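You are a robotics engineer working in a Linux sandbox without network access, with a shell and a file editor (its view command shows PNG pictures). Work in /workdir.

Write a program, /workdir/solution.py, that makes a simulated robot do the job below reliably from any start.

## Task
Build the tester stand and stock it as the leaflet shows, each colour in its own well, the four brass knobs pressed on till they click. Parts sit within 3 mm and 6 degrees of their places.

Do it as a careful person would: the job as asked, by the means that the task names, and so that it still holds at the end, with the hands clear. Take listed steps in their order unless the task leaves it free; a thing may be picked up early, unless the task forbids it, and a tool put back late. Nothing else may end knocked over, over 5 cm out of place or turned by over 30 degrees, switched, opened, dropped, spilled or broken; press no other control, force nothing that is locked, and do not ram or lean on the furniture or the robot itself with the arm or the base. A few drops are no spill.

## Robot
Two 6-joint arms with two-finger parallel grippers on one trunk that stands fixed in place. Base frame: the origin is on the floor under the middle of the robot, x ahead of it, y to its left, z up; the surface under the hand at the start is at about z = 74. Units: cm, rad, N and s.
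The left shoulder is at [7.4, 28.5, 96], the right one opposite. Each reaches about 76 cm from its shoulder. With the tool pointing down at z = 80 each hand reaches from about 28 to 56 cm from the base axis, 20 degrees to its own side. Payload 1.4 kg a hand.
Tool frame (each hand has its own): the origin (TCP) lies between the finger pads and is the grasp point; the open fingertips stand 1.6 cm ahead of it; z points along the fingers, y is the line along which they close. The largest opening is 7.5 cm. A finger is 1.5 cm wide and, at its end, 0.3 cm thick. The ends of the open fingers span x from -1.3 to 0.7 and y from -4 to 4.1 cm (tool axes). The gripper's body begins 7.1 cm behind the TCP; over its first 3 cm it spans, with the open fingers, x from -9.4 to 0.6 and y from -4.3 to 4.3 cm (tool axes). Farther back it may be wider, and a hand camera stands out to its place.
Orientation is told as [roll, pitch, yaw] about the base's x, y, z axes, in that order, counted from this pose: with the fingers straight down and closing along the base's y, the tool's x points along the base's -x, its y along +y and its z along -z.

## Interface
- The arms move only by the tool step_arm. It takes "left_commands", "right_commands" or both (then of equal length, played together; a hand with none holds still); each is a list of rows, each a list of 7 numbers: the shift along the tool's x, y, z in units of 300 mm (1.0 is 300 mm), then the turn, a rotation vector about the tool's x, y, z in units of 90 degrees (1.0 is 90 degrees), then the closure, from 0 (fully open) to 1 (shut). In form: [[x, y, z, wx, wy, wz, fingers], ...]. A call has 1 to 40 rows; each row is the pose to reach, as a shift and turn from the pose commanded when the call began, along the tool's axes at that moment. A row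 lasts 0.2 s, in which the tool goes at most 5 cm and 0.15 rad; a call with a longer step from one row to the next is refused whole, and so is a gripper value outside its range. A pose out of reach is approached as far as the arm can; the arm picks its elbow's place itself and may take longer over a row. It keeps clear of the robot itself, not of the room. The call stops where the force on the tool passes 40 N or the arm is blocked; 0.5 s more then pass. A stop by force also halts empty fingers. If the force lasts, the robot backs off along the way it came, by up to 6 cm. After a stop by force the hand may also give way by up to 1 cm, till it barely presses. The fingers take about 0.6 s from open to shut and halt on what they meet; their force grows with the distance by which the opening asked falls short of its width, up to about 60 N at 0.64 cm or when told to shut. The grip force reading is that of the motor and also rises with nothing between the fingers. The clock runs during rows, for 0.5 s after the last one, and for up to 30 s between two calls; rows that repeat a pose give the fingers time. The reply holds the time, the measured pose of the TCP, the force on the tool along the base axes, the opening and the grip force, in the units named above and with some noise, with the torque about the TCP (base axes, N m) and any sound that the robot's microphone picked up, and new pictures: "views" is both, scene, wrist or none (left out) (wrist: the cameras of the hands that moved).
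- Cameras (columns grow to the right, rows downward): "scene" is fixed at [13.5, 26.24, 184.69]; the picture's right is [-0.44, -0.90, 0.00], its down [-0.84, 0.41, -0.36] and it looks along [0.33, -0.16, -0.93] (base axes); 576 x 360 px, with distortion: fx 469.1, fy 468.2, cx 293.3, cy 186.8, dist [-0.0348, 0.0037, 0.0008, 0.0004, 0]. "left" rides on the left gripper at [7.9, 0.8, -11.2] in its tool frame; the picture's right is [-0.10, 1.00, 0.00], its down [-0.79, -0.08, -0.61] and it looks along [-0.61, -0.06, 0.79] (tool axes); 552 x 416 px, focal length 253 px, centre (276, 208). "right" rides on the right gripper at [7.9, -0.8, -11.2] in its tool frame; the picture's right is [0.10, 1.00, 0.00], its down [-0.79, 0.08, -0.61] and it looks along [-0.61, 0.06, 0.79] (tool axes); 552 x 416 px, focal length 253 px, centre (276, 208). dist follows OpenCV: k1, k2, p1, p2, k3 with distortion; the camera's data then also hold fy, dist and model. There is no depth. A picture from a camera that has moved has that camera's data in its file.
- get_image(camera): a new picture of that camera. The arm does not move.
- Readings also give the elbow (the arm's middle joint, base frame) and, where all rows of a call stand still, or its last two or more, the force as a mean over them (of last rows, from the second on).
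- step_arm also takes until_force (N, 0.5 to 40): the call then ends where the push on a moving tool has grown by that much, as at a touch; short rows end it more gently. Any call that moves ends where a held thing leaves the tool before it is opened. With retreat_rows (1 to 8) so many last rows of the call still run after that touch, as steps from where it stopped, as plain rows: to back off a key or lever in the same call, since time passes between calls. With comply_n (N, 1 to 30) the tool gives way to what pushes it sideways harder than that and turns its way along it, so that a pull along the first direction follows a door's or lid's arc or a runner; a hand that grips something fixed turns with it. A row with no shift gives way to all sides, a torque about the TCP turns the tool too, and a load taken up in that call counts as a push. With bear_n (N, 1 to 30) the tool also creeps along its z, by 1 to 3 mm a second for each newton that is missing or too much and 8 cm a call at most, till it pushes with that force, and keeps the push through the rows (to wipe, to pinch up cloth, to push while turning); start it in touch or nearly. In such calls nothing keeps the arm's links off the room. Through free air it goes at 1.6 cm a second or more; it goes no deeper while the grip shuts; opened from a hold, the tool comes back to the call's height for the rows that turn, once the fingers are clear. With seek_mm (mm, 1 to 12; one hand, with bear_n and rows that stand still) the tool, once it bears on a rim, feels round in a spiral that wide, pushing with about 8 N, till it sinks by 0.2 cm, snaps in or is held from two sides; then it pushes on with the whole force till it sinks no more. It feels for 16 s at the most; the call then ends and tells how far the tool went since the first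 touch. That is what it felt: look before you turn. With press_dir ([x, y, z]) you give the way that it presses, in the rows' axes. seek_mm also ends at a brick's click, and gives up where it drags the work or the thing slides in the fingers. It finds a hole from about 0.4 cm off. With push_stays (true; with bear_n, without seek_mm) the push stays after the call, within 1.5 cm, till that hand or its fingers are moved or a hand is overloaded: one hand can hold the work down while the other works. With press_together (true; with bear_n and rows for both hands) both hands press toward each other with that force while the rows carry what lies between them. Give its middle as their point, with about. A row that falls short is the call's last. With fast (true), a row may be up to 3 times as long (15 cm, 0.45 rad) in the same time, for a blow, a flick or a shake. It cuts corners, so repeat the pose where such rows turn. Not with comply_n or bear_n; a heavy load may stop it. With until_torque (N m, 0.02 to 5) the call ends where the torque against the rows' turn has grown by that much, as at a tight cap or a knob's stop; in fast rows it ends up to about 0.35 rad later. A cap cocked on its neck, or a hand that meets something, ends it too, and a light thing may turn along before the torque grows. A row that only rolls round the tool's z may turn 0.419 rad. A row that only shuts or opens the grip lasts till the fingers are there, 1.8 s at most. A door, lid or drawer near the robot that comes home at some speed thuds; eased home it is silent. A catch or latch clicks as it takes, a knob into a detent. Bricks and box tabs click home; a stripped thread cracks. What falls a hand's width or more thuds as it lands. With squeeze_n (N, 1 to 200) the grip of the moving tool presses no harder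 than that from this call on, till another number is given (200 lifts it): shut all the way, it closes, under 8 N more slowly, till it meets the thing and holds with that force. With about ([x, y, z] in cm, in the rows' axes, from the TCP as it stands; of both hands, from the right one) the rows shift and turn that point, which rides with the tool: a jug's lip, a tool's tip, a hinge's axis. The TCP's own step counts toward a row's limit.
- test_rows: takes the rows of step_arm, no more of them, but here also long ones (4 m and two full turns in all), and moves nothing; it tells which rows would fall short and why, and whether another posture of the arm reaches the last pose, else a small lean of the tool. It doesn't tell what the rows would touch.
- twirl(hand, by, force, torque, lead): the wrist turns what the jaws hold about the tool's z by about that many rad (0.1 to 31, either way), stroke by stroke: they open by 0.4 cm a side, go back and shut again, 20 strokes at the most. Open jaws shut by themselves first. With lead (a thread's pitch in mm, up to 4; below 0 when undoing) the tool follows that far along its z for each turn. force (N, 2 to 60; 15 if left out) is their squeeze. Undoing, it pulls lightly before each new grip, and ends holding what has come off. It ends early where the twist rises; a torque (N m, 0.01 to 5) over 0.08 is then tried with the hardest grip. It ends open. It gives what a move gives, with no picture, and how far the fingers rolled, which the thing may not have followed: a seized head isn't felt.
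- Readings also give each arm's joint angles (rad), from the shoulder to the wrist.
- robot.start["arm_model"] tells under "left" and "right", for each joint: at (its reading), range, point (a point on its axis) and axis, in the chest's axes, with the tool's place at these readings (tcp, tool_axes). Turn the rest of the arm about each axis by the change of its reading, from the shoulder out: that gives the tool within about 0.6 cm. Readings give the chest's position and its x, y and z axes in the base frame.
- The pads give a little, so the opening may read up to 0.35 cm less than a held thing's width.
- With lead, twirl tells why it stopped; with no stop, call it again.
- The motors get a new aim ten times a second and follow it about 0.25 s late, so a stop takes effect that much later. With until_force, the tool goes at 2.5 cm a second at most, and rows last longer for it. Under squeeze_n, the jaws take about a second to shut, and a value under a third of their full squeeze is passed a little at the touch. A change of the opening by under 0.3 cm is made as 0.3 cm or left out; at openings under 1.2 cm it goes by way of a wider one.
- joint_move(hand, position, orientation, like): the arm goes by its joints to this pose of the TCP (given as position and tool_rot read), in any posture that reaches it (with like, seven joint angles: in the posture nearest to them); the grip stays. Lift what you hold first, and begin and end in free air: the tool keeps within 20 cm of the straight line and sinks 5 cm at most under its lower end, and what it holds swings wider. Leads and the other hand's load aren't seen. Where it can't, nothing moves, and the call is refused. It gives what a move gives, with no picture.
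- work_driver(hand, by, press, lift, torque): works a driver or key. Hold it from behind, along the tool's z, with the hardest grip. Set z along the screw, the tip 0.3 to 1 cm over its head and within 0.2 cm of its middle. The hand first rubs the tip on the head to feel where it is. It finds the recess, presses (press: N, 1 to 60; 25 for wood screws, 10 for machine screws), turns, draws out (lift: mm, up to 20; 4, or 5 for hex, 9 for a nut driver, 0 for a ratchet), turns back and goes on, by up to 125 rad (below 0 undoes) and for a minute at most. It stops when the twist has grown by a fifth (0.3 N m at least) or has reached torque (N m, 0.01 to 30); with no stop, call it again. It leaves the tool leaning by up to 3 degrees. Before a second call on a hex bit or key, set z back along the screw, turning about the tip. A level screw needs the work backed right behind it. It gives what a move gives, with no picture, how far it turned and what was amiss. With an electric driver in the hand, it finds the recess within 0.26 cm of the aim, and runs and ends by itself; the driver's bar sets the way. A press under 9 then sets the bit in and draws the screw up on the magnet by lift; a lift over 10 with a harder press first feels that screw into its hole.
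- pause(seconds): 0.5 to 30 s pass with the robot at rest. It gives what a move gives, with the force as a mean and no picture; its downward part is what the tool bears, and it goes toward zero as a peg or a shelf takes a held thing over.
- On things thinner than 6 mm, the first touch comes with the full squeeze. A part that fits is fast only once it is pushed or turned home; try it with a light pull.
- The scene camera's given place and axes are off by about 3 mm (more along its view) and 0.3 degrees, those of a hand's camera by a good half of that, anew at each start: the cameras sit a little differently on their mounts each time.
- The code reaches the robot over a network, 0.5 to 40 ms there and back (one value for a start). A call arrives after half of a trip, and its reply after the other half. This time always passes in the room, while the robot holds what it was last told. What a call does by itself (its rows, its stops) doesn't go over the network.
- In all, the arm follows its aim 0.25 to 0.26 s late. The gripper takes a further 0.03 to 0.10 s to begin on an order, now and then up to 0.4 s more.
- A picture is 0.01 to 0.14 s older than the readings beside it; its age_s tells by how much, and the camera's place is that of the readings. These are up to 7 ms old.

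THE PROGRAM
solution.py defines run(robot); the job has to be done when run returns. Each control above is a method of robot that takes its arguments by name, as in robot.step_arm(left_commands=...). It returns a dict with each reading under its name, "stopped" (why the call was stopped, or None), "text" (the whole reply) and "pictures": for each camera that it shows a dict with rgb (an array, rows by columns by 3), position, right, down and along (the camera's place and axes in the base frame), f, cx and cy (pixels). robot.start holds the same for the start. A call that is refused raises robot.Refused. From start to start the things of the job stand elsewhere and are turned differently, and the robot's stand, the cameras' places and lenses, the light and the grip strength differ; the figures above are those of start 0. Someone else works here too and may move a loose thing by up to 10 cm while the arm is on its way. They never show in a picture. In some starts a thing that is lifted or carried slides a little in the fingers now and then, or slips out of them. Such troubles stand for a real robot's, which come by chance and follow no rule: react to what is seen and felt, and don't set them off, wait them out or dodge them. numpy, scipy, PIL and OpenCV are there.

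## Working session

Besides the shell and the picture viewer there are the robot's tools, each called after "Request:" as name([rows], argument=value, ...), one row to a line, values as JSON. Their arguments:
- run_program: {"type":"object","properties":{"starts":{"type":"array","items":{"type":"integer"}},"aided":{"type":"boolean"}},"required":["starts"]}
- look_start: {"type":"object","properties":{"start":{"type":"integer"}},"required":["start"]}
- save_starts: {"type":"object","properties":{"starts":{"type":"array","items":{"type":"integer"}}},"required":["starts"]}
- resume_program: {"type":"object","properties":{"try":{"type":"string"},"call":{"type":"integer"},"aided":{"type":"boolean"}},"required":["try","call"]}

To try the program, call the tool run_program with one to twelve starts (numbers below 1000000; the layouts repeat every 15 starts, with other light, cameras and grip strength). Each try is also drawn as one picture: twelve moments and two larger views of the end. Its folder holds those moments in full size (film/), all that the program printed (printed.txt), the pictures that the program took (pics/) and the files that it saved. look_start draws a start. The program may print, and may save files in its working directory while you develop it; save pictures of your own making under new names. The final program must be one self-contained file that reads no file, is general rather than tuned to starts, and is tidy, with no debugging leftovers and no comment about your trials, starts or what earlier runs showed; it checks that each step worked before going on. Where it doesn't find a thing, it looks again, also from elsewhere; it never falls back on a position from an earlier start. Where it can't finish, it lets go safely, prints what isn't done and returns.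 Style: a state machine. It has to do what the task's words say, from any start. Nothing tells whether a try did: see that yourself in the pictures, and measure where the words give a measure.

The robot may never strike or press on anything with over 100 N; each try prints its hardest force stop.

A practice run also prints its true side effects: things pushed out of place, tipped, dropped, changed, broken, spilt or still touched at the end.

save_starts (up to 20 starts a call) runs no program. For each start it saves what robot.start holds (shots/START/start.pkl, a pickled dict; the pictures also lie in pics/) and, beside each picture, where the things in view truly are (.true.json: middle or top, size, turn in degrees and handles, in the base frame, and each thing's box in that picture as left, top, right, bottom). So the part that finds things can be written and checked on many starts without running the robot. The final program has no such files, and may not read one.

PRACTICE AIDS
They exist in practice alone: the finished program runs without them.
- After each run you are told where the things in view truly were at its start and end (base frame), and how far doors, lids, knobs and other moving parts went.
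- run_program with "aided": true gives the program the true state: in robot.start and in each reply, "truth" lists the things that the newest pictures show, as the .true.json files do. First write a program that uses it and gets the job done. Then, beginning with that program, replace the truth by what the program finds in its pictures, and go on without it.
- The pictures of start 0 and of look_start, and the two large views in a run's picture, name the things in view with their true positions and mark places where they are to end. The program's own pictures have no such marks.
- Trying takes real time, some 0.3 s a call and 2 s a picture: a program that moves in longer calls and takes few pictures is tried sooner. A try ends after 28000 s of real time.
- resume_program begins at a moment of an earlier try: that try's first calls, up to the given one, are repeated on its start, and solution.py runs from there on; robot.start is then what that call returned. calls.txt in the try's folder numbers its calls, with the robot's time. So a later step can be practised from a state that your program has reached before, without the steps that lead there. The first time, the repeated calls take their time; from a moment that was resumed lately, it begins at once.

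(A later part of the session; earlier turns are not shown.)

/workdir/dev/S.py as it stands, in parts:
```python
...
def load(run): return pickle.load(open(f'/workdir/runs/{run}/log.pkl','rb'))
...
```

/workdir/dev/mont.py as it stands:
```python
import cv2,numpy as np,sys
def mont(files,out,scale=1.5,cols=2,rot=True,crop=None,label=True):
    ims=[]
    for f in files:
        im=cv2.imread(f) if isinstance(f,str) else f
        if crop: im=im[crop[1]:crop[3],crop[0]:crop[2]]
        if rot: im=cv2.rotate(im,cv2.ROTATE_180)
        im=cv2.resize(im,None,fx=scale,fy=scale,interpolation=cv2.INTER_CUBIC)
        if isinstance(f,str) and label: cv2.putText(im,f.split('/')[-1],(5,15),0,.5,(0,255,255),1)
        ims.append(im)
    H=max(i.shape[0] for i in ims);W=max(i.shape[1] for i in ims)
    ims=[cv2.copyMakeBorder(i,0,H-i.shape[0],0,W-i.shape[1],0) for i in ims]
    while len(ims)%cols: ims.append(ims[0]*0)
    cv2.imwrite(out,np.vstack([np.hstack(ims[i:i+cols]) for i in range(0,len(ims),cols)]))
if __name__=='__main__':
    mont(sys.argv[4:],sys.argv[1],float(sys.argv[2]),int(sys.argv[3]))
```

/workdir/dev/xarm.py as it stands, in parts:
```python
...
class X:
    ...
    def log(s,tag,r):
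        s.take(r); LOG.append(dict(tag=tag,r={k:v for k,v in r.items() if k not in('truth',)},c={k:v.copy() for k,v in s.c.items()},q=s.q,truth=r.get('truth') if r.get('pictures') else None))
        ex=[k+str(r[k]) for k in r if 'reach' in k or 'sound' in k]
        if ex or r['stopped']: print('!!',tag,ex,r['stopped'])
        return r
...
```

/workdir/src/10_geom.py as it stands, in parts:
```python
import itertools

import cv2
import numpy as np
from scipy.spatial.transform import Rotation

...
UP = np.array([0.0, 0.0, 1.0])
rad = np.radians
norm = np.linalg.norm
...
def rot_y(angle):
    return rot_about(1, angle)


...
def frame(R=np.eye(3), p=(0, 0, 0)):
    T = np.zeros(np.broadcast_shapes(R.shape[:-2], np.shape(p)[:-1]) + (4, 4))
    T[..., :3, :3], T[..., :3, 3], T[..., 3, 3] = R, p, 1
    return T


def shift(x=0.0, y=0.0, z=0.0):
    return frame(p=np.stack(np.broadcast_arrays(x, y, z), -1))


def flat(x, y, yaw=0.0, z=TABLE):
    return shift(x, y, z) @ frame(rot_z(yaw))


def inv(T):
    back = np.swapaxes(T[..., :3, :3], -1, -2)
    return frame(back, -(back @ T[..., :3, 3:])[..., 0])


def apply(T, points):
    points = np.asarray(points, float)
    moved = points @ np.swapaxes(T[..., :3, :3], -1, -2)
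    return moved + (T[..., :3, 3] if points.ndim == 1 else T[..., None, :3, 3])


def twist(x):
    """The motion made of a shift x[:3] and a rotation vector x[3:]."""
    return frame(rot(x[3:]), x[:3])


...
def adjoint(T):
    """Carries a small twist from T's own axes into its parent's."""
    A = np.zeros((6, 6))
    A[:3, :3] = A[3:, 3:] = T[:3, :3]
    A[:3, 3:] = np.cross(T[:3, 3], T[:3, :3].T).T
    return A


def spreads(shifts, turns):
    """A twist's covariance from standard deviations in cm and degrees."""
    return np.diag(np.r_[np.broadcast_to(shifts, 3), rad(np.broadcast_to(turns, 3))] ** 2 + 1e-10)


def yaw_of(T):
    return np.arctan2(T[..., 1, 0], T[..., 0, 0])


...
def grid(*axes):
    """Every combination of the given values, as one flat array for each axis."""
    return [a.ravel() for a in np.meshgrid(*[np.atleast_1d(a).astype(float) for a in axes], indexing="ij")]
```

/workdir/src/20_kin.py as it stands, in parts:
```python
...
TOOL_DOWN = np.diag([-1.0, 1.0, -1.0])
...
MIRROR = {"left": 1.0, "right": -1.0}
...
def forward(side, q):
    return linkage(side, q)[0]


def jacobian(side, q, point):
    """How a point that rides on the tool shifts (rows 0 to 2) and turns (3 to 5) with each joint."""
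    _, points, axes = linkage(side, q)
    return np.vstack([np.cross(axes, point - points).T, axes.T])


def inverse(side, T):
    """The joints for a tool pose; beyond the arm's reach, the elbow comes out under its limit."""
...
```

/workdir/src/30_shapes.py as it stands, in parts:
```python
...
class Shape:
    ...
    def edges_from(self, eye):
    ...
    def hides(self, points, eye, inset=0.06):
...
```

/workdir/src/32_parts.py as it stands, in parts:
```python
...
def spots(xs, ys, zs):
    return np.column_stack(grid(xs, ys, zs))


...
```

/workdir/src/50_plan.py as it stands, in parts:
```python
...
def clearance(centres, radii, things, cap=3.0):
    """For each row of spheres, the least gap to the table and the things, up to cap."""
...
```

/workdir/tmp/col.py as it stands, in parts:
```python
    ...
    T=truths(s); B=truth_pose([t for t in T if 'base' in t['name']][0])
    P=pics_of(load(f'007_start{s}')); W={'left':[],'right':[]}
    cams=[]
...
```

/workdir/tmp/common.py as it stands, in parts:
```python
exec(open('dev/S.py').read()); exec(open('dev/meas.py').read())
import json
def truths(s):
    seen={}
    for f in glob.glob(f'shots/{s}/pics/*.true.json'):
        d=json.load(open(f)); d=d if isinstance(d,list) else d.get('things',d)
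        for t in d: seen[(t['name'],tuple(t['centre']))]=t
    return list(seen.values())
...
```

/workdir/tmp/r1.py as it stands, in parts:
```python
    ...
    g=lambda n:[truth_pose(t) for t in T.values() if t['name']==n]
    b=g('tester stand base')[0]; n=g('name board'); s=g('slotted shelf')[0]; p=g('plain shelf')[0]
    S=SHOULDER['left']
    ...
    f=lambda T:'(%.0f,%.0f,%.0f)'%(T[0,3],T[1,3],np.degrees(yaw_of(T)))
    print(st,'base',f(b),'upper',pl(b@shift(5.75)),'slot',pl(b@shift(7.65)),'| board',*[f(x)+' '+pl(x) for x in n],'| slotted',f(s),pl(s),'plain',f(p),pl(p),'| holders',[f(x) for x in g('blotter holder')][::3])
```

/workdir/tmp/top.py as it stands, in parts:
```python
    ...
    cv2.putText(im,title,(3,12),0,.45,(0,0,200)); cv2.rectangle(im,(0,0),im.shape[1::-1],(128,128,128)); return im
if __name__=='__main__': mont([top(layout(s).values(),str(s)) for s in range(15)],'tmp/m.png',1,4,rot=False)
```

View /workdir/tmp/m.png

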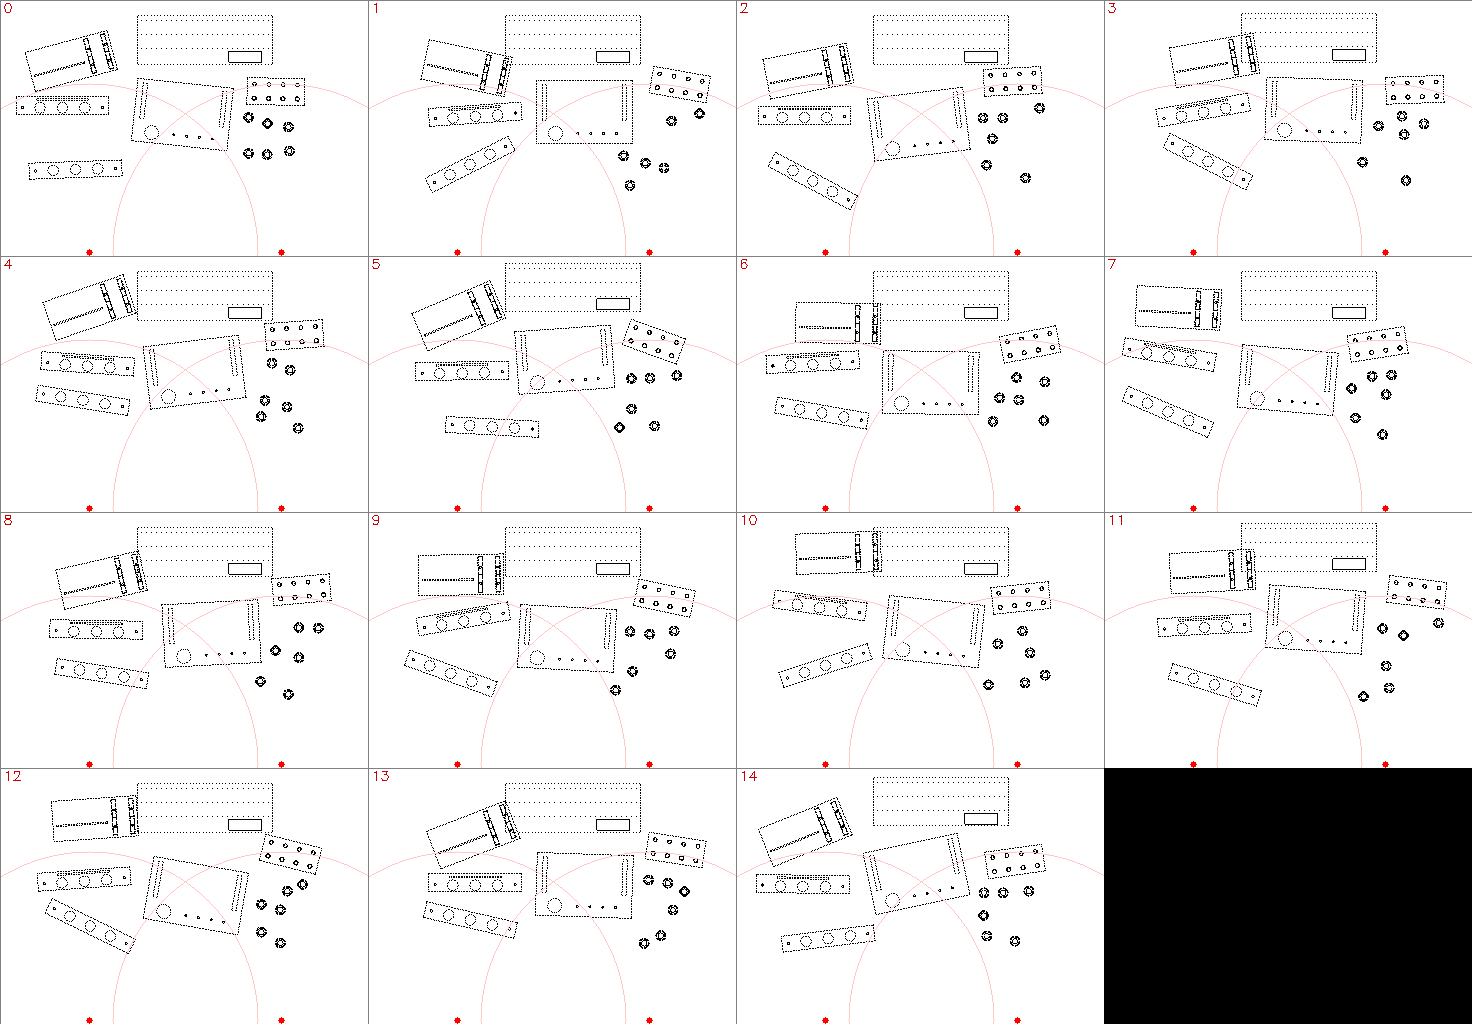

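```bash
cd /workdir && cp src/40_vision.py dev/old_vision.py && cat > src/35_belief.py <<'E'


# ---------------------------------------------------------------- what is known, and how well

class Belief:
    """One Kalman filter over the errors in the poses of arms, cameras and things.

    Each member has a slot in the error vector, tells how its pose (a twist in its own axes)
    depends on that vector, and takes corrections.
    """

    def __init__(self):
        self.members, self.covariance = [], np.zeros((0, 0))

    def join(self, member, covariance):
        self.members.append(member)
        self.covariance = block_diag(self.covariance, covariance)
        return slice(len(self.covariance) - len(covariance), len(self.covariance))

    def spread(self, H):
        return H @ self.covariance @ H.T

    def learn(self, H, prior, x, posterior):
        """Takes in that H times the errors, once spread as prior, has been narrowed to x and posterior."""
        gain = np.linalg.solve(prior, H @ self.covariance).T
        self.covariance -= gain @ (prior - posterior) @ gain.T
        self.covariance = (self.covariance + self.covariance.T) / 2
        for member in self.members:
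            member.correct(gain[member.slot] @ x)

    def measure(self, H, x, deviation):
        self.learn(H, self.spread(H) + deviation ** 2 * np.eye(len(x)), x, 0)

    def loosen(self, slot, covariance, kept=1.0):
        self.covariance[slot] *= kept
        self.covariance[:, slot] *= kept
        self.covariance[slot, slot] += covariance

    def redefine(self, slot, H):
        F = np.eye(len(self.covariance))
        F[slot] = H
        self.covariance = F @ self.covariance @ F.T


class Thing:
    """Something whose place is kept relative to what carries it: another thing, an arm, or the table (None)."""

    def __init__(self, belief, name, shape=None, colour=None, grip=None):
        self.belief, self.name, self.shape, self.colour, self.grip = belief, name, shape, colour, grip
        self.place = self.carrier = None
        self.slot = belief.join(self, spreads(0, 0))

    @property
    def root(self):
        return self.carrier.root if isinstance(self.carrier, Thing) else self

    @property
    def known(self):
        return self.root.place is not None

    @property
    def pose(self):
        return self.place if self.carrier is None else self.carrier.pose @ self.place

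    def sensitivity(self):
        if self.carrier is None:
            H = np.zeros((6, len(self.belief.covariance)))
        else:
            H = adjoint(inv(self.place)) @ self.carrier.sensitivity()
        H[:, self.slot] += np.eye(6)
        return H

    def sensitivity_from(self, other):
        """The same for the pose as seen from another member."""
        return self.sensitivity() - adjoint(inv(self.pose) @ other.pose) @ other.sensitivity()

    def correct(self, change):
        if self.place is not None:
            self.place = self.place @ twist(change)

    def loosen(self, covariance):
        self.belief.loosen(self.slot, covariance)

    def put(self, carrier, place, covariance):
        self.carrier, self.place = carrier, place
        self.belief.loosen(self.slot, covariance, kept=0.0)
        return self

    def hand_over(self, carrier):
        self.belief.redefine(self.slot, self.sensitivity_from(carrier))
        self.carrier, self.place = carrier, inv(carrier.pose) @ self.pose


class Limb:
    """An arm's true pose from its readings: each joint is off by a constant, the tool by a twist that changes as it moves."""

    OFFSETS = np.diag(np.array([0.01, 0.018, 0.012, 0.022, 0.03, 0.07]) ** 2)
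    FLEX, JITTER = spreads(0.25, 0.45), spreads(0.05, 0.15)

    def __init__(self, belief, side):
        self.belief, self.side, self.q, self.width = belief, side, None, None
        self.offsets, self.flex = np.zeros(6), np.zeros(6)
        self.slot = belief.join(self, block_diag(self.OFFSETS, self.FLEX))
        self.camera = Thing(belief, "camera").put(self, nominal_mount(side), spreads(0.13, 0.2))

    def pose_at(self, q):
        return forward(self.side, q + self.offsets) @ twist(self.flex)

    def joints_for(self, pose):
        return inverse(self.side, pose @ inv(twist(self.flex))) - self.offsets

    @property
    def pose(self):
        return self.pose_at(self.q)

    def sensitivity(self):
        pose, H = self.pose, np.zeros((6, len(self.belief.covariance)))
        own = block_diag(pose[:3, :3].T, pose[:3, :3].T) @ jacobian(self.side, self.q + self.offsets, pose[:3, 3])
        H[:, self.slot] = np.hstack([own, np.eye(6)])
        return H

    def correct(self, change):
        self.offsets, self.flex = self.offsets + change[:6], self.flex + change[6:]

    def read(self, reply):
        angles = Rotation.from_euler("xyz", reply[f"{self.side}_tool_rot"])
        q = inverse(self.side, frame(angles.as_matrix() @ TOOL_DOWN, reply[f"{self.side}_position"]))
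        moved = 0.0 if self.q is None else norm(q - self.q)
        kept = np.exp(-moved / 0.9)
        noise = (1 - kept ** 2) * self.FLEX + min(0.1 + moved / 0.01, 1) * self.JITTER
        self.belief.loosen(slice(self.slot.start + 6, self.slot.stop), noise, kept)
        self.q, self.flex, self.width = q, kept * self.flex, reply[f"{self.side}_width"]
E
cat > src/40_vision.py <<'E'


# ---------------------------------------------------------------- pictures

CAMERA_PLACE = np.array([7.9, 0.8, -11.2])
CAMERA_AXES = np.array([[-0.096, 0.9954, 0.001], [-0.786, -0.076, -0.6135], [-0.6107, -0.059, 0.7897]])
FINGER = np.array([(0.65, 0.0, 1.3), (0.65, 0.3, 1.3), (-0.7, 0.0, 1.5), (-0.7, 0.3, 1.5), (0.65, 0.7, -1.6), (-3.1, 0.0, -1.6),
                   (0.65, 2.4, -5.2), (-5.2, 0.0, -3.9), (0.65, 2.4, -7.1), (0.65, 0.0, -7.1), (-5.2, 0.0, -7.1)])
COLOURS = {"walnut": (0.62, 0.44, 0.33), "shaded walnut": (0.4, 0.28, 0.2), "maple": (1.1, 0.93, 0.7), "maroon": (0.34, 0.15, 0.15),
           "grey": (0.56, 0.58, 0.6), "brass": (0.6, 0.46, 0.17), "coffee": (0.25, 0.19, 0.16), "print": (0.45, 0.35, 0.31),
           "green": (0.33, 0.68, 0.32), "orange": (1.1, 0.66, 0.37), "blue": (0.26, 0.41, 0.85),
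           "pink": (1.02, 0.63, 0.78), "purple": (0.6, 0.38, 0.85), "red": (0.78, 0.26, 0.24)}


def nominal_mount(side):
    m = MIRROR[side]
    axes = CAMERA_AXES * [1, m, 1] * np.array([m, 1, 1])[:, None]
    return frame(Rotation.from_matrix(axes.T).as_matrix(), CAMERA_PLACE * [1, m, 1])


def chroma(rgb):
    return rgb / (np.sum(rgb, -1, keepdims=True) + 1e-6)


def likeness(rgb, name):
    """How much white-balanced colours look like the named one, from 0 to 1."""
    wanted = np.array(COLOURS[name])
    leeway = 0.02 + 0.25 * norm(chroma(wanted) - 1 / 3)
    lightness = np.log((rgb.sum(-1) + 0.03) / wanted.sum()) / (0.15 + 4 * leeway)
    return np.exp(-0.5 * ((chroma(rgb) - chroma(wanted)) ** 2).sum(-1) / leeway ** 2 - 0.5 * lightness ** 2)


class Picture:
    """A hand camera's picture. It is of use until that arm moves."""

    def __init__(self, data, limb, white=None):
        rgb = np.asarray(data["rgb"], np.float32)
        self.camera, self.focal = limb.camera, data["f"]
        self.centre = np.array([data["cx"] - 0.5, data["cy"] - 0.5])
        self.size = np.array(rgb.shape[1::-1])
        self.white = np.percentile(rgb[:self.size[1] // 2:4, ::4], 90, axis=(0, 1)).astype(np.float32) if white is None else white
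        self.colour = rgb / self.white
        self.smooth = cv2.GaussianBlur(self.colour ** 0.8, (0, 0), 0.6)
        self.blocked = np.zeros(rgb.shape[:2], np.uint8)
        self.block_fingers(limb, 4)
        self.block_out(limb, [(0.7, y, z) for y in (-6.5, 6.5) for z in (-6.7, -11.0)], 4)

    def pixels(self, in_camera):
        return in_camera[..., :2] / np.maximum(in_camera[..., 2:], 0.5) * self.focal + self.centre

    def index(self, pixels):
        whole = np.clip(pixels.round().astype(int), 0, self.size - 1)
        return whole[..., 1], whole[..., 0]

    def block_out(self, limb, in_tool, margin):
        pixels = self.pixels(apply(inv(self.camera.pose) @ limb.pose, in_tool))
        hull = cv2.convexHull(np.clip(pixels, -5000, 5000).round().astype(np.int32))
        cv2.fillConvexPoly(self.blocked, hull, 1)
        cv2.polylines(self.blocked, [hull], True, 1, 2 * margin + 1)

    def block_fingers(self, limb, margin):
        for sign in (1, -1):
            finger = (FINGER + [0, limb.width / 2, 0]) * [1, sign, 1]
            for part in (finger[:6], finger[4:]):
                self.block_out(limb, part, margin)

    def shows(self, pixels):
        return ((pixels > 3) & (pixels < self.size - 4)).all(-1) & (self.blocked[self.index(pixels)] == 0)

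    @cached_property
    def response(self):
        """For eight directions, the strength of the best edge across it within three pixels."""
        gx, gy = (cv2.Sobel(self.smooth, cv2.CV_32F, *order) / 8 for order in ((1, 0), (0, 1)))
        xx, xy, yy = (gx * gx).sum(2), (gx * gy).sum(2), (gy * gy).sum(2)
        strength = np.minimum(np.sqrt(xx + yy) / 0.08, 1) * (self.blocked == 0)
        direction = np.arctan2(2 * xy, xx - yy)
        disc = cv2.getStructuringElement(cv2.MORPH_ELLIPSE, (7, 7))
        maps = [strength * np.maximum(np.cos(direction - k * np.pi / 4), 0) ** 2 for k in range(8)]
        return np.array([cv2.GaussianBlur(cv2.dilate(m, disc), (0, 0), 1.5) for m in maps])

    def project(self, T, edges):
        """Edge samples under one pose in the camera's axes, or a stack of poses: points, pixels and normals."""
        points = apply(T, edges[:, :3])
        pixels = self.pixels(points)
        along = self.pixels(apply(T, edges[:, :3] + 0.01 * edges[:, 3:])) - pixels
        along /= norm(along, axis=-1, keepdims=True) + 1e-12
        return points, pixels, along[..., ::-1] * (-1, 1)

    def edge_scores(self, poses, edges):
        _, pixels, normals = self.project(poses, edges)
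        bins = np.round(np.arctan2(normals[..., 1], normals[..., 0]) * 8 / np.pi).astype(int) % 8
        return np.where(self.shows(pixels), self.response[(bins, *self.index(pixels))] - 0.3, 0).mean(-1), pixels

    def nearest_edges(self, pixels, normals, reach):
        """Along each normal, the offset of the likeliest edge within reach pixels, and how clear it is (0 to 1)."""
        offsets = np.arange(-reach - 1.5, reach + 1.6, 0.5)
        tangents = normals[:, ::-1] * (1, -1)
        profile = 0
        for aside in (-1, 0, 1):
            at = (pixels[:, None] + offsets[:, None] * normals[:, None] + aside * tangents[:, None]).astype(np.float32)
            profile = profile + cv2.remap(self.smooth, at[..., 0], at[..., 1], cv2.INTER_LINEAR, borderMode=cv2.BORDER_REPLICATE) / 3
        slope = norm(profile[:, 2:] - profile[:, :-2], axis=2)
        before, here, after, offsets = slope[:, :-2], slope[:, 1:-1], slope[:, 2:], offsets[2:-2]
        merit = np.sqrt(here) * ((here >= before) & (here >= after)) * np.exp(-0.5 * (offsets / reach) ** 2)
        best = np.arange(len(pixels)), merit.argmax(1)
        fine = 0.25 * (before[best] - after[best]) / np.minimum(before[best] - 2 * here[best] + after[best], -1e-9)
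        clarity = np.clip((here[best] - 0.015) / 0.06, 0, 1) * (merit[best] > 0)
        return offsets[best[1]] + np.clip(fine, -0.5, 0.5), clarity


def distinct_best(scores, pixels, apart, keep):
    chosen = []
    for i in np.argsort(-scores)[:300]:
        if all(np.abs(pixels[i] - pixels[k]).mean() > apart for k in chosen):
            chosen.append(i)
        if len(chosen) == keep:
            break
    return chosen


class Fit:
    """Matches the edges of things that move as one to a picture.

    The unknown is a twist of the first thing as the camera sees it; the belief, and any slack, hold it to zero.
    """

    INDEPENDENT = 20

    def __init__(self, picture, group, others=(), slack=0):
        self.picture, self.thing, self.slack = picture, group[0], slack
        back = inv(self.thing.pose)
        self.group = [(t, back @ t.pose) for t in group]
        self.solids = self.group + [(t, back @ t.pose) for t in others if t not in group]
        self.guess = inv(back @ picture.camera.pose)
        self.H = self.thing.sensitivity_from(picture.camera)
        self.prior = self.thing.belief.spread(self.H) + spreads(0.015, 0.05) + slack
        self.x = np.zeros(6)
        self.edges = self.visible_edges()
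        points, pixels, _ = picture.project(self.guess, self.edges)
        self.count = int((picture.shows(pixels) & (points[:, 2] > 1)).sum())
        self.share = self.surprise = 0

    @property
    def relative(self):
        return self.guess @ twist(self.x)

    def unhidden(self, points, solids):
        eye, clear = inv(self.relative)[:3, 3], np.ones(len(points), bool)
        for thing, T in solids:
            back = inv(T)
            clear &= ~thing.shape.hides(apply(back, points), apply(back, eye))
        return clear

    def visible_edges(self):
        eye, edges = inv(self.relative)[:3, 3], []
        for thing, T in self.group:
            own = thing.shape.edges_from(apply(inv(T), eye))
            edges.append(np.hstack([apply(T, own[:, :3]), own[:, 3:] @ T[:3, :3].T]))
        edges = np.vstack(edges)
        return edges[self.unhidden(edges[:, :3], self.solids)]

    def refine(self, x, reaches):
        """The twist that puts the edges on those nearby, with the rows, misses and weights of that match."""
        picture, information = self.picture, np.linalg.inv(self.prior)
        for reach in reaches:
            points, pixels, normals = picture.project(self.guess @ twist(x), self.edges)
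            seen = picture.shows(pixels) & (points[:, 2] > 1)
            if seen.sum() < 6:
                return x, np.zeros((0, 6)), np.zeros(0), np.zeros(0), np.zeros(0)
            own, normals = self.edges[seen, :3], normals[seen]
            offsets, clarity = picture.nearest_edges(pixels[seen], normals, reach)
            targets = pixels[seen] + offsets[:, None] * normals
            for _ in range(4):
                T = self.guess @ twist(x)
                points = apply(T, own)
                misses = ((targets - picture.pixels(points)) * normals).sum(1)
                pull = np.c_[normals, -(normals * points[:, :2]).sum(1) / points[:, 2]] * picture.focal / points[:, 2:]
                J = np.c_[pull @ self.guess[:3, :3], np.cross(own, pull @ T[:3, :3])]
                weights = clarity / (1 + (misses / (0.25 * reach)) ** 2) / (0.4 * reach) ** 2
                step = np.linalg.solve(J.T @ (J * weights[:, None]) + information, J.T @ (weights * misses) - information @ x)
                x, misses = x + step, misses - J @ step
        return x, J, misses, weights, clarity

    def starts(self):
        """The guess and, if the edges may be far from it, the best of many random twists."""
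        edges = self.edges[::max(1, len(self.edges) // 80)]
        xs = np.random.default_rng(0).multivariate_normal(np.zeros(6), self.prior, 2500, method="eigh")
        poses = self.guess @ frame(Rotation.from_rotvec(xs[:, 3:]).as_matrix(), xs[:, :3])
        scatter = self.picture.pixels(apply(poses[:30], edges[:, :3]))
        scatter = np.median(norm(scatter.std(0), axis=1))
        if scatter < 1.5:
            return [np.zeros(6)], (4, 2.5)
        draws = int(min(25 * scatter ** 2, len(xs)))
        scores, pixels = self.picture.edge_scores(poses[:draws], edges)
        return [np.zeros(6)] + list(xs[distinct_best(scores, pixels, 2.5, 5)]), (6, 4, 2.5)

    def run(self):
        if self.count < 8:
            return self
        information, best = np.linalg.inv(self.prior), -np.inf
        starts, reaches = self.starts()
        for x in starts:
            x, _, misses, _, clarity = self.refine(x, reaches)
            merit = (clarity * np.exp(-0.5 * (misses / 0.6) ** 2) - 0.25).sum() - 0.5 * x @ information @ x
            if merit > best:
                best, self.x = merit, x
        self.edges = self.visible_edges()
        self.x, J, misses, weights, clarity = self.refine(self.x, (2.5, 1.5, 1.5))
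        self.count = len(misses)
        self.share = ((np.abs(misses) < 0.8) & (clarity > 0.1)).sum() / max(self.count, 1)
        weights = weights * min(1, self.INDEPENDENT / max(self.count, 1))
        self.posterior = np.linalg.inv(J.T @ (J * weights[:, None]) + information)
        self.estimate = self.posterior @ J.T @ (weights * (misses + J @ self.x))
        self.surprise = np.sqrt(self.estimate @ information @ self.estimate)
        return self

    def tint(self):
        """How well the colours agree where the things should show them; None if none is in sight."""
        agreement = []
        for thing, T in self.group:
            points = apply(T, thing.shape.spots)
            pixels = self.picture.pixels(apply(self.relative, points))
            seen = self.picture.shows(pixels) & self.unhidden(points, [s for s in self.solids if s[0] is not thing])
            agreement += list(likeness(self.picture.colour[self.picture.index(pixels[seen])], thing.colour))
        return np.mean(agreement) if agreement else None

    def accept(self):
        self.thing.loosen(self.slack)
        self.thing.belief.learn(self.H, self.prior, self.estimate, self.posterior)


def likely_places(picture, group, places, keep=4):
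    """Of many places for the group's first thing, those where colours and edges agree best with the picture."""
    back, to_camera = inv(group[0].pose), inv(picture.camera.pose)
    middles = apply(to_camera, places[:, :3, 3] + 2 * UP)
    pixels = picture.pixels(middles)
    places = places[(middles[:, 2] > 3) & ((pixels > -60) & (pixels < picture.size + 60)).all(1)]
    if len(places) == 0:
        return []
    tints, count, maps = 0, 0, {}
    for thing in group:
        if thing.colour not in maps:
            maps[thing.colour] = cv2.blur(np.where(picture.blocked, 0, likeness(picture.colour, thing.colour) - 0.2), (3, 3))
            maps[thing.colour][[0, -1]] = maps[thing.colour][:, [0, -1]] = 0
        pixels = picture.pixels(apply(to_camera @ places, apply(back @ thing.pose, thing.shape.spots)))
        tints, count = tints + maps[thing.colour][picture.index(pixels)].sum(1), count + len(thing.shape.spots)
    order = np.argsort(-tints)[:2500]
    places, tints = places[order], tints[order] / count
    group[0].place = places[0]
    edges = Fit(picture, group).edges
    scores, pixels = picture.edge_scores(to_camera @ places, edges[::max(1, len(edges) // 80)])
    return places[distinct_best(scores + tints, pixels, 6, keep)]
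E
python3 - <<'E'
s=open('/workdir/src/10_geom.py').read()
s=s.replace("import itertools\n","import itertools\nfrom functools import cached_property\n").replace("from scipy.spatial.transform import Rotation","from scipy.linalg import block_diag\nfrom scipy.optimize import linear_sum_assignment\nfrom scipy.spatial.transform import Rotation")
open('/workdir/src/10_geom.py','w').write(s)
E
```

```text
(no output)
```

```bash
cd /workdir && python3 - <<'E'
s=open('/workdir/src/40_vision.py').read()
s=s.replace('''        self.posterior = np.linalg.inv(J.T @ (J * weights[:, None]) + information)
        self.estimate = self.posterior @ J.T @ (weights * (misses + J @ self.x))
        self.surprise = np.sqrt(self.estimate @ information @ self.estimate)
        return self
''','''        self.weight, self.pull = J.T @ (J * weights[:, None]), J.T @ (weights * (misses + J @ self.x))
        estimate = np.linalg.solve(self.weight + information, self.pull)
        self.surprise = np.sqrt(estimate @ information @ estimate)
        return self
''')
s=s.replace('''    def accept(self):
        self.thing.loosen(self.slack)
        self.thing.belief.learn(self.H, self.prior, self.estimate, self.posterior)
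''','''    def accept(self, slack=0):
        self.thing.loosen(self.slack + slack)
        posterior = np.linalg.inv(self.weight + np.linalg.inv(self.prior + slack))
        self.thing.belief.learn(self.H, self.prior + slack, posterior @ self.pull, posterior)
''')
open('/workdir/src/40_vision.py','w').write(s)
E
cat > src/55_scene.py <<'E'


# ---------------------------------------------------------------- the things on the table

TESTER_COLOURS = ("green", "orange", "blue", "pink", "purple", "red")
SEATED = spreads((0.05, 0.05, 0.03), (0.3, 0.3, 0.4))


def sliding(distance, degrees):
    return spreads((distance, distance, 0), (0, 0, degrees))


class Scene:
    def __init__(self, belief):
        self.belief, self.things = belief, []
        self.base = self.add("base", BASE, "walnut")
        self.rack = self.add("rack", RACK, "grey")
        self.panels = [self.add("side panel", PANEL, "shaded walnut", PANEL_GRIP).put(self.rack, shift(0, y, 0.6), SEATED) for y in POCKET_YS]
        self.board = self.add("name board", BOARD, "maroon", BOARD_GRIP).put(self.rack, shift(-1.5, 4.2, 0.4), SEATED)
        self.upper = self.add("slotted shelf", SLOTTED_SHELF, "maple", SLOTTED_GRIP)
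        self.lower = self.add("plain shelf", PLAIN_SHELF, "maple", PLAIN_GRIP)
        self.tray = self.add("tray", TRAY, "grey")
        self.knobs = [self.add("knob", KNOB, "brass", KNOB_GRIP).put(self.tray, shift(-2.2, y, TRAY_TOP), SEATED) for y in TRAY_YS]
        self.holders = [self.add("blotter holder", HOLDER, "grey", HOLDER_GRIP).put(self.tray, shift(2.2, y, 0.6), SEATED) for y in TRAY_YS]
        self.easel = self.add("easel", EASEL, "grey")
        self.leaflet = self.add("leaflet", LEAFLET, "print").put(self.easel, shift(z=0.55) @ frame(rot_y(rad(30))), spreads(0, 0))
        self.testers = {colour: self.add(f"{colour} tester", TESTER, colour, TESTER_GRIP) for colour in TESTER_COLOURS}
        self.jar = self.add("jar", JAR, "coffee", JAR_GRIP)

    def add(self, *description):
        self.things.append(Thing(self.belief, *description))
        return self.things[-1]

    def group(self, first):
        """A thing and all that rests on it."""
        return [first] + [t for part in self.things if part.carrier is first for t in self.group(part)]

    def known(self, without=()):
        return [t for t in self.things if t.known and t not in without]

    def on_table(self):
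        return [t for t in self.things if t.carrier is None]

    def fit(self, picture, thing, slack=0):
        return Fit(picture, self.group(thing), self.known(), slack)

    def overlaps(self, thing):
        """Whether the thing would stand in the room that another one takes."""
        low, high = thing.shape.low, thing.shape.high
        points = apply(thing.pose, spots(*(np.linspace(a + 0.5, b - 0.5, 7) for a, b in zip(low[:2], high[:2])), 1.1))
        return clearance(points[None], np.zeros(len(points)), self.known(without=self.group(thing)))[0] < -0.5

    def find(self, picture, thing):
        """Searches the picture for a thing standing anywhere on the table; True if it is there."""
        before = thing.carrier, thing.place
        small = thing.shape.high[1] < 3
        step, yaws = (0.5, 0) if small else (1.0, rad(np.arange(-48, 49, 6)))
        thing.put(None, flat(0, 0), spreads(0, 0))
        best, best_merit = None, 0
        for place in likely_places(picture, self.group(thing), flat(*grid(np.arange(21, 82, step), np.arange(-62, 58, step), yaws))):
            thing.place = place
            if self.overlaps(thing):
                continue
            fit = self.fit(picture, thing, sliding(0.6 * step, 3)).run()
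            tint = fit.tint() or 0
            merit = (fit.share - 0.55) * fit.count
            TRACE.append((thing.name, place[:2, 3], fit.share, fit.count, tint, fit.surprise))
            if fit.count > 0.2 * len(fit.edges) + 30 and fit.share > 0.7 and tint > 0.3 and merit > best_merit:
                best, best_merit = (place, fit), merit
        if best is None:
            thing.put(*before, sliding(0.5, 2))
            return False
        thing.place = best[0]
        best[1].accept(sliding(4, 15))
        return True

    def study(self, picture):
        """Corrects the camera and all things in sight; returns those that aren't where they were."""
        gone = []
        for thing in self.on_table():
            if thing.known:
                fit = self.fit(picture, thing, sliding(0.02, 0.08))
                if fit.count >= 40:
                    fit.run()
                    TRACE.append(("study " + thing.name, thing.place[:2, 3], fit.share, fit.count, fit.tint() or -1, fit.surprise))
                    if fit.share > 0.65 and fit.surprise < 5:
                        fit.accept()
                    elif fit.share < 0.5:
                        gone.append(thing)
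        return gone


TRACE = []
E
cat > tmp/find1.py <<'E'
exec(open('dev/S.py').read())
import json
def truths(s):
    seen={}
    for f in glob.glob(f'shots/{s}/pics/*.true.json'):
        d=json.load(open(f)); d=d if isinstance(d,list) else d.get('things',d)
        for t in d: seen[(t['name'],tuple(t['centre']))]=t
    return list(seen.values())
def replay(s,verbose=False):
    L=load(f'007_start{s}'); B=Belief(); arms={k:Limb(B,k) for k in('left','right')}; sc=Scene(B); white={}; TRACE.clear()
    for l in L[:8]:
        for a in arms.values(): a.read(l['r'])
        for side in('left','right'):
            d=l['r'].get('pictures',{}).get(side)
            if d is None: continue
            pic=Picture(d,arms[side],white.get(side)); white[side]=pic.white; TRACE.append((f'--{l["tag"]} {side}',))
            gone=sc.study(pic)
            if gone: print('  gone',l['tag'],side,[t.name for t in gone])
            want=[sc.base]+([sc.upper,sc.lower,sc.rack,sc.easel] if side=='left' else [sc.tray,sc.easel,*sc.testers.values(),sc.jar])
            for t in want:
                if not t.known: t0=time.time(); ok=sc.find(pic,t); TRACE.append((f'  {t.name} {ok} {time.time()-t0:.2f}s',))
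    if verbose:
        for t in TRACE: print(*[np.round(v,2) if not isinstance(v,str) else v for v in t])
    return sc,arms
if __name__=='__main__':
  for s in map(int,sys.argv[2:]):
    t0=time.time(); sc,arms=replay(s,sys.argv[1]=='v'); T=truths(s); out=[]
    for t in sc.things:
        if not t.known: out.append(t.name+' MISSING') if t.carrier is None else 0; continue
        m=[u for u in T if u['name'].endswith(t.name)]
        if m: e=min((t.pose[:2,3]-u['centre'][:2] for u in m),key=norm); out.append(f'{t.name[:2]}{e[0]:+.1f}{e[1]:+.1f}')
    print(s,' '.join(out),'| jar',sc.jar.known and sc.jar.pose[:2,3],'leaf',sc.easel.known and (sc.easel.pose[:2,3],round(np.degrees(yaw_of(sc.easel.pose)))),f'{time.time()-t0:.0f}s')
E
python3 tmp/find1.py v 0
```

```text
  gone base left ['green tester']
--near left
base [49.  1.] 1.0 356 0.89 0.73
base [48. -3.] 1.0 356 0.89 4.14
base [48.  0.] 1.0 356 0.89 1.39
base [49. -2.] 1.0 356 0.89 3.38
  base True 0.73s
slotted shelf [32. 34.] 0.66 349 0.91 0.77
slotted shelf [52. 38.] 0.98 304 0.75 0.35
slotted shelf [33. 35.] 0.66 349 0.91 1.09
slotted shelf [32. 36.] 0.66 349 0.91 2.21
  slotted shelf True 0.51s
plain shelf [32. 34.] 1.0 279 0.91 0.67
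plain shelf [52. 38.] 0.71 226 0.79 0.33
plain shelf [32. 35.] 1.0 279 0.91 1.39
plain shelf [32. 36.] 1.0 279 0.91 2.17
  plain shelf True 0.51s
rack [66. 35.] 0.9 529 0.55 0.68
rack [67. 35.] 0.89 529 0.54 4.96
rack [63. 35.] 0.91 506 0.54 5.76
rack [71. 35.] 0.89 529 0.55 5.79
  rack True 0.66s
easel [66. -7.] 0.97 185 0.68 0.65
easel [ 64. -10.] 0.97 185 0.68 4.55
  easel True 0.31s
--near right
study base [48.15  0.47] 0.98 398 0.67 1.73
study rack [66.11 35.98] 0.88 571 0.67 0.64
study slotted shelf [52.05 38.61] 0.93 82 0.91 0.65
study easel [67.37 -6.63] 0.94 186 0.86 1.79
tray [ 57. -28.] 0.86 651 0.56 0.55
tray [ 57. -33.] 0.75 561 0.53 0.35
tray [ 57. -24.] 0.64 625 0.45 0.39
tray [ 55. -27.] 0.85 651 0.56 6.43
  tray True 0.75s
green tester [ 38.5 -32.5] 0.72 124 0.77 0.43
green tester [ 40. -33.] 0.7 124 0.78 2.55
green tester [ 36.5 -32.5] 0.71 124 0.62 3.03
green tester [70.5 11.5] 0 0 0 0
  green tester True 0.21s
orange tester [ 47.5 -20. ] 0.82 119 0.59 2.2
orange tester [ 68.5 -15.5] 0.6 111 0.32 1.64
orange tester [ 46. -32.] 0.76 125 0.26 0.74
orange tester [ 69. -23.] 0.54 112 0.31 1.77
  orange tester True 0.21s
blue tester [ 37.  -25.5] 0.74 124 0.48 0.39
blue tester [ 36.  -26.5] 0.7 124 0.48 2.63
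blue tester [ 38.5 -25.5] 0.75 124 0.48 2.92
blue tester [69.  9.] 1.0 7 0 1.21
  blue tester True 0.22s
pink tester [ 46. -26.] 0.8 126 0.71 1.58
pink tester [ 44. -26.] 0.67 127 0.77 2.82
pink tester [ 48. -25.] 0.81 126 0.7 2.55
pink tester [ 42.5 -27. ] 0.43 126 0.19 0.13
  pink tester True 0.22s
purple tester [ 37. -20.] 0.86 125 0.36 0.98
purple tester [ 36. -21.] 0.61 125 0.46 2.8
purple tester [70. 10.] 0 0 0 0
purple tester [ 35.  -20.5] 0.56 124 0.41 2.9
  purple tester True 0.22s
red tester [ 46. -32.] 0.77 125 0.66 0.69
red tester [ 44.  -32.5] 0.76 110 0.65 3.02
  red tester True 0.15s
jar [78. 40.] 0 5 0 0
jar [ 45.  -42.5] 0.93 107 0.69 0.17
  jar True 0.12s
--far left
study base [49.36  0.95] 0.99 198 0.82 0.51
study rack [65.95 35.82] 0.92 608 0.61 0.46
study slotted shelf [51.93 38.52] 0.99 350 0.72 0.82
study easel [66.78 -6.48] 0.91 230 0.89 0.41
--far right
study base [49.35  0.91] 0.99 238 0.73 1.3
study rack [66.04 35.81] 0.87 288 0.7 0.47
study tray [ 56.92 -28.27] 0.92 636 0.55 0.66
study easel [66.89 -6.46] 0.9 219 0.8 0.52
study orange tester [ 48.66 -19.75] 0.9 126 0.67 0.49
study pink tester [ 46.89 -25.74] 0.81 126 0.66 0.84
study red tester [ 45.75 -32.26] 0.8 123 0.64 0.25
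study jar [ 45.07 -42.44] 0.75 52 -1 0.54
--base left
study base [49.45  0.95] 0.95 366 0.65 1.3
study rack [65.93 35.83] 0.88 556 0.7 0.3
study slotted shelf [51.88 38.5 ] 0.99 215 0.91 0.6
study tray [ 56.77 -28.25] 0.9 518 0.62 0.48
study easel [66.74 -6.43] 0.84 99 0.9 0.61
study green tester [ 38.63 -32.57] 0.46 91 0.5 2.34
study orange tester [ 48.55 -19.72] 0.8 133 0.65 0.6
study blue tester [ 36.96 -25.64] 0.83 133 0.64 0.58
study pink tester [ 46.78 -25.72] 0.82 137 0.82 0.09
study purple tester [ 37.37 -19.79] 0.95 133 0.72 0.5
study red tester [ 45.67 -32.22] 0.93 136 0.65 0.14
study jar [ 44.96 -42.4 ] 0.96 91 0.88 0.3
--base left
study base [49.33  1.  ] 0.99 357 0.87 0.92
study rack [65.93 35.87] 0.9 558 0.56 0.24
study slotted shelf [51.88 38.52] 0.99 349 0.71 0.06
study plain shelf [31.9  34.34] 0.98 105 0.95 0.61
study tray [ 56.74 -28.25] 0.94 71 0.35 0.41
study easel [66.75 -6.39] 0.96 211 0.79 0.35
--base right
study base [49.31  1.02] 0.99 419 0.56 1.3
study rack [66.02 35.91] 0.94 131 0.76 0.65
study slotted shelf [51.94 38.56] 0.91 361 0.72 0.36
study plain shelf [31.94 34.33] 0.98 133 0.91 0.59
study tray [ 56.87 -28.2 ] 0.86 613 0.55 0.18
study easel [66.85 -6.32] 0.89 172 0.77 0.62
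study orange tester [ 48.67 -19.65] 0.82 127 0.71 0.61
study pink tester [ 46.9  -25.67] 0.77 126 0.8 0.56
study purple tester [ 37.52 -19.77] 0.74 84 0.66 0.07
study red tester [ 45.84 -32.16] 0.84 130 0.74 0.3
--leaflet right
study base [49.46  1.08] 0.98 123 0.63 1.41
study rack [66.09 35.93] 0.9 481 0.65 0.37
study tray [ 56.95 -28.18] 0.83 285 0.71 0.58
study easel [66.9 -6.3] 0.86 264 0.6 0.89
0 ba+0.3+0.1 si+0.2+0.2 si+0.1+0.2 na+0.1+0.2 sl+0.0+0.1 pl+0.0-0.0 bl+0.5+0.1 bl+0.5+0.1 bl+0.5+0.1 bl+0.6+0.1 gr+1.0-0.1 or+0.4+0.1 bl+0.5-0.1 pi+0.6-0.1 pu+0.4-0.1 re+0.6-0.1 | jar [ 45.16 -42.33] leaf (array([66.9 , -6.29]), 4) 6s
```

```bash
cd /workdir && (OMP_NUM_THREADS=1 python3 tmp/find1.py q 1 2 3 4 5 > tmp/a.txt & OMP_NUM_THREADS=1 python3 tmp/find1.py q 6 7 8 9 10 11 > tmp/b.txt; wait; cat tmp/a.txt tmp/b.txt)
```

```text
1 ba+0.4-1.0 si+0.8-1.1 si+0.9-1.1 na+1.1-1.1 sl+0.9-0.9 pl+0.9-0.6 bl+0.0-1.2 bl-0.1-1.2 bl-0.2-1.3 bl-0.2-1.2 gr-0.7-0.7 or-0.0-0.8 bl+0.1-0.7 pi-0.0-0.9 pu+0.2-0.8 re-0.3-1.0 jar MISSING | jar False leaf (array([ 69.55, -23.12]), 4) 8s
  gone far left ['orange tester']
  gone base left ['orange tester']
  gone leaflet right ['orange tester']
2 ba+0.0+0.3 si+0.1+0.3 si+0.1+0.3 na+0.2+0.3 sl+0.1+0.4 pl+0.1+0.3 bl+0.1+0.3 bl+0.1+0.3 bl+0.1+0.3 bl+0.0+0.3 gr-0.0+0.3 or+23.1-1.0 bl+0.0+0.3 pi+0.1+0.4 pu+0.0+0.2 re+0.1+0.3 jar MISSING | jar False leaf (array([ 70.56, -11.14]), -6) 7s
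3 ba-0.0+0.5 si-0.2+0.8 si-0.3+0.8 na-0.5+0.7 sl-0.4+0.6 pl-0.5+0.4 bl+0.4+0.5 bl+0.5+0.5 bl+0.5+0.6 bl+0.6+0.6 gr+0.4+0.2 or+0.3+0.4 bl+0.4+0.3 pi+0.4+0.4 pu+0.2+0.2 re+0.5+0.4 jar MISSING | jar False leaf (array([ 65.72, -16.24]), -3) 7s
4 ba+1.3-0.4 si+1.3-0.3 si+1.3-0.4 na+1.3-0.4 sl+1.3-0.3 pl+1.3-0.3 bl+1.4-0.4 bl+1.4-0.4 bl+1.4-0.4 bl+1.3-0.4 gr+1.3-0.4 or+1.3-0.4 bl+1.3-0.4 pi+1.3-0.4 pu+1.3-0.4 re+1.3-0.4 jar MISSING | jar False leaf (array([71.64, -9.31]), -6) 8s
5 ba+0.2+0.2 si+0.2+0.3 si+0.2+0.2 na+0.2+0.2 sl+0.1+0.2 pl+0.2+0.2 bl+0.3+0.2 bl+0.4+0.2 bl+0.3+0.1 bl+0.3+0.1 gr+0.3+0.1 or+0.3+0.1 bl+0.3+0.0 pi+0.3+0.1 purple tester MISSING re+0.3+0.2 | jar [ 44.31 -47.85] leaf (array([ 68.27, -12.52]), -4) 8s
6 ba-0.6+0.6 si-1.2+1.3 si-1.4+1.2 na-1.7+1.2 sl-1.9+0.8 pl-1.8+0.3 bl+0.2+1.0 bl+0.4+1.1 bl+0.5+1.1 bl+0.6+1.1 green tester MISSING or+0.0+0.5 bl+0.3+0.4 pi+0.3+0.7 purple tester MISSING re+0.5+0.5 jar MISSING | jar False leaf (array([ 69.39, -15.37]), -6) 10s
7 ba-0.1-0.9 si+0.3-1.2 si+0.4-1.3 na+0.6-1.3 sl+0.7-1.0 pl+0.6-0.5 bl-0.4-1.1 bl-0.5-1.2 bl-0.6-1.1 bl-0.7-1.2 gr-0.7-0.6 or-0.5-0.8 bl-0.7-0.8 pi-0.6-0.9 pu-0.5-0.7 re-0.8-0.9 jar MISSING | jar False leaf (array([ 67.71, -11.17]), -2) 7s
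8 ba-0.1-0.1 si+0.0-0.1 si+0.1-0.2 na+0.2-0.2 sl+0.1-0.0 pl+0.1+0.0 bl-0.2-0.2 bl-0.2-0.2 bl-0.2-0.3 bl-0.3-0.3 gr-0.2-0.0 or-0.3-0.1 bl-0.2-0.0 pi-0.2-0.2 purple tester MISSING re-0.3-0.2 jar MISSING | jar False leaf (array([ 69.16, -14.29]), -5) 7s
9 ba+0.1+0.4 si+0.0+0.6 si+0.1+0.6 na+0.0+0.5 sl-0.0+0.5 pl-0.0+0.3 bl+0.2+0.4 bl+0.3+0.4 bl+0.3+0.5 bl+0.3+0.5 gr+0.3+0.4 or+0.2+0.4 bl+0.1+0.3 pi+0.2+0.4 pu+0.3+0.3 re+0.3+0.4 jar MISSING | jar False leaf (array([ 69.15, -10.24]), 2) 9s
10 ba-0.3-0.0 si-0.0-0.3 si-0.0-0.3 na+0.2-0.3 sl+0.2-0.0 pl+0.0+0.1 bl-0.5-0.2 bl-0.6-0.2 bl-0.6-0.2 bl-0.7-0.3 gr-0.6+0.1 or-0.6+0.0 bl-0.7+0.0 pi-0.6-0.0 pu-0.5+0.1 re-0.7+0.1 jar MISSING | jar False leaf (array([ 67.76, -19.12]), -7) 8s
11 ba-1.0-0.1 si-1.1+0.1 si-1.1+0.1 na-1.2+0.0 sl-1.1-0.0 pl-1.2-0.1 bl-0.9-0.1 bl-0.9-0.1 bl-0.8-0.1 bl-0.9-0.1 gr-1.0-0.3 or-0.9-0.2 bl-0.9-0.3 pi-0.9-0.1 purple tester MISSING re-0.8-0.1 jar MISSING | jar False leaf (array([ 68.55, -19.3 ]), 3) 7s
```

```bash
cd /workdir && cat > tmp/v1.py <<'E'
exec(open('dev/S.py').read())
ims=[]
for s in (1,2,5,6,8,11):
    L=load(f'007_start{s}'); l=[l for l in L if l['tag']=='near'][0]
    im=cv2.cvtColor(l['r']['pictures']['right']['rgb'],cv2.COLOR_RGB2BGR); ims.append(im[20:220,130:430])
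mont(ims,'tmp/m.png',2,3)
E
python3 tmp/v1.py; python3 tmp/find1.py v 8 | grep -E "^(jar|purple|--)" | head -30
```

```text
--near left
--near right
purple tester [ 32.5 -23. ] 0.66 122 0.6 0.85
purple tester [ 31. -24.] 0.66 122 0.6 2.84
purple tester [ 33.5 -22. ] 0.7 123 0.58 2.69
purple tester [ 47.5 -41. ] 0.87 46 0 2.64
jar [76.  28.5] 0.81 37 0 1.24
jar [81.5 34. ] 0.44 68 0 0.4
--far left
--far right
purple tester [78.5  1. ] 0 0 0 0
purple tester [72.5 35. ] 0.4 55 0 0.78
jar [75. 30.] 0 0 0 0
--base left
--base left
--base right
purple tester [ 77.  -24.5] 0 0 0 0
purple tester [ 70. -21.] 0.62 34 0 2.13
purple tester [ 53.5 -40.5] 0.31 13 0 0.84
purple tester [70.5 52.5] 0.81 32 0 1.19
jar [ 72.5 -30.5] 0 0 0 0
jar [ 72.5 -26.5] 0 4 0 0
jar [ 72.5 -28.5] 0 3 0 0
--leaflet right
purple tester [77.5  2. ] 0 0 0 0
purple tester [75.   2.5] 0 0 0 0
purple tester [80.5  5.5] 0 0 0 0
purple tester [ 81.5 -22. ] 0 0 0 0
jar [ 74.5 -12.5] 0 0 0 0
jar [ 75.5 -10.5] 0 0 0 0
```

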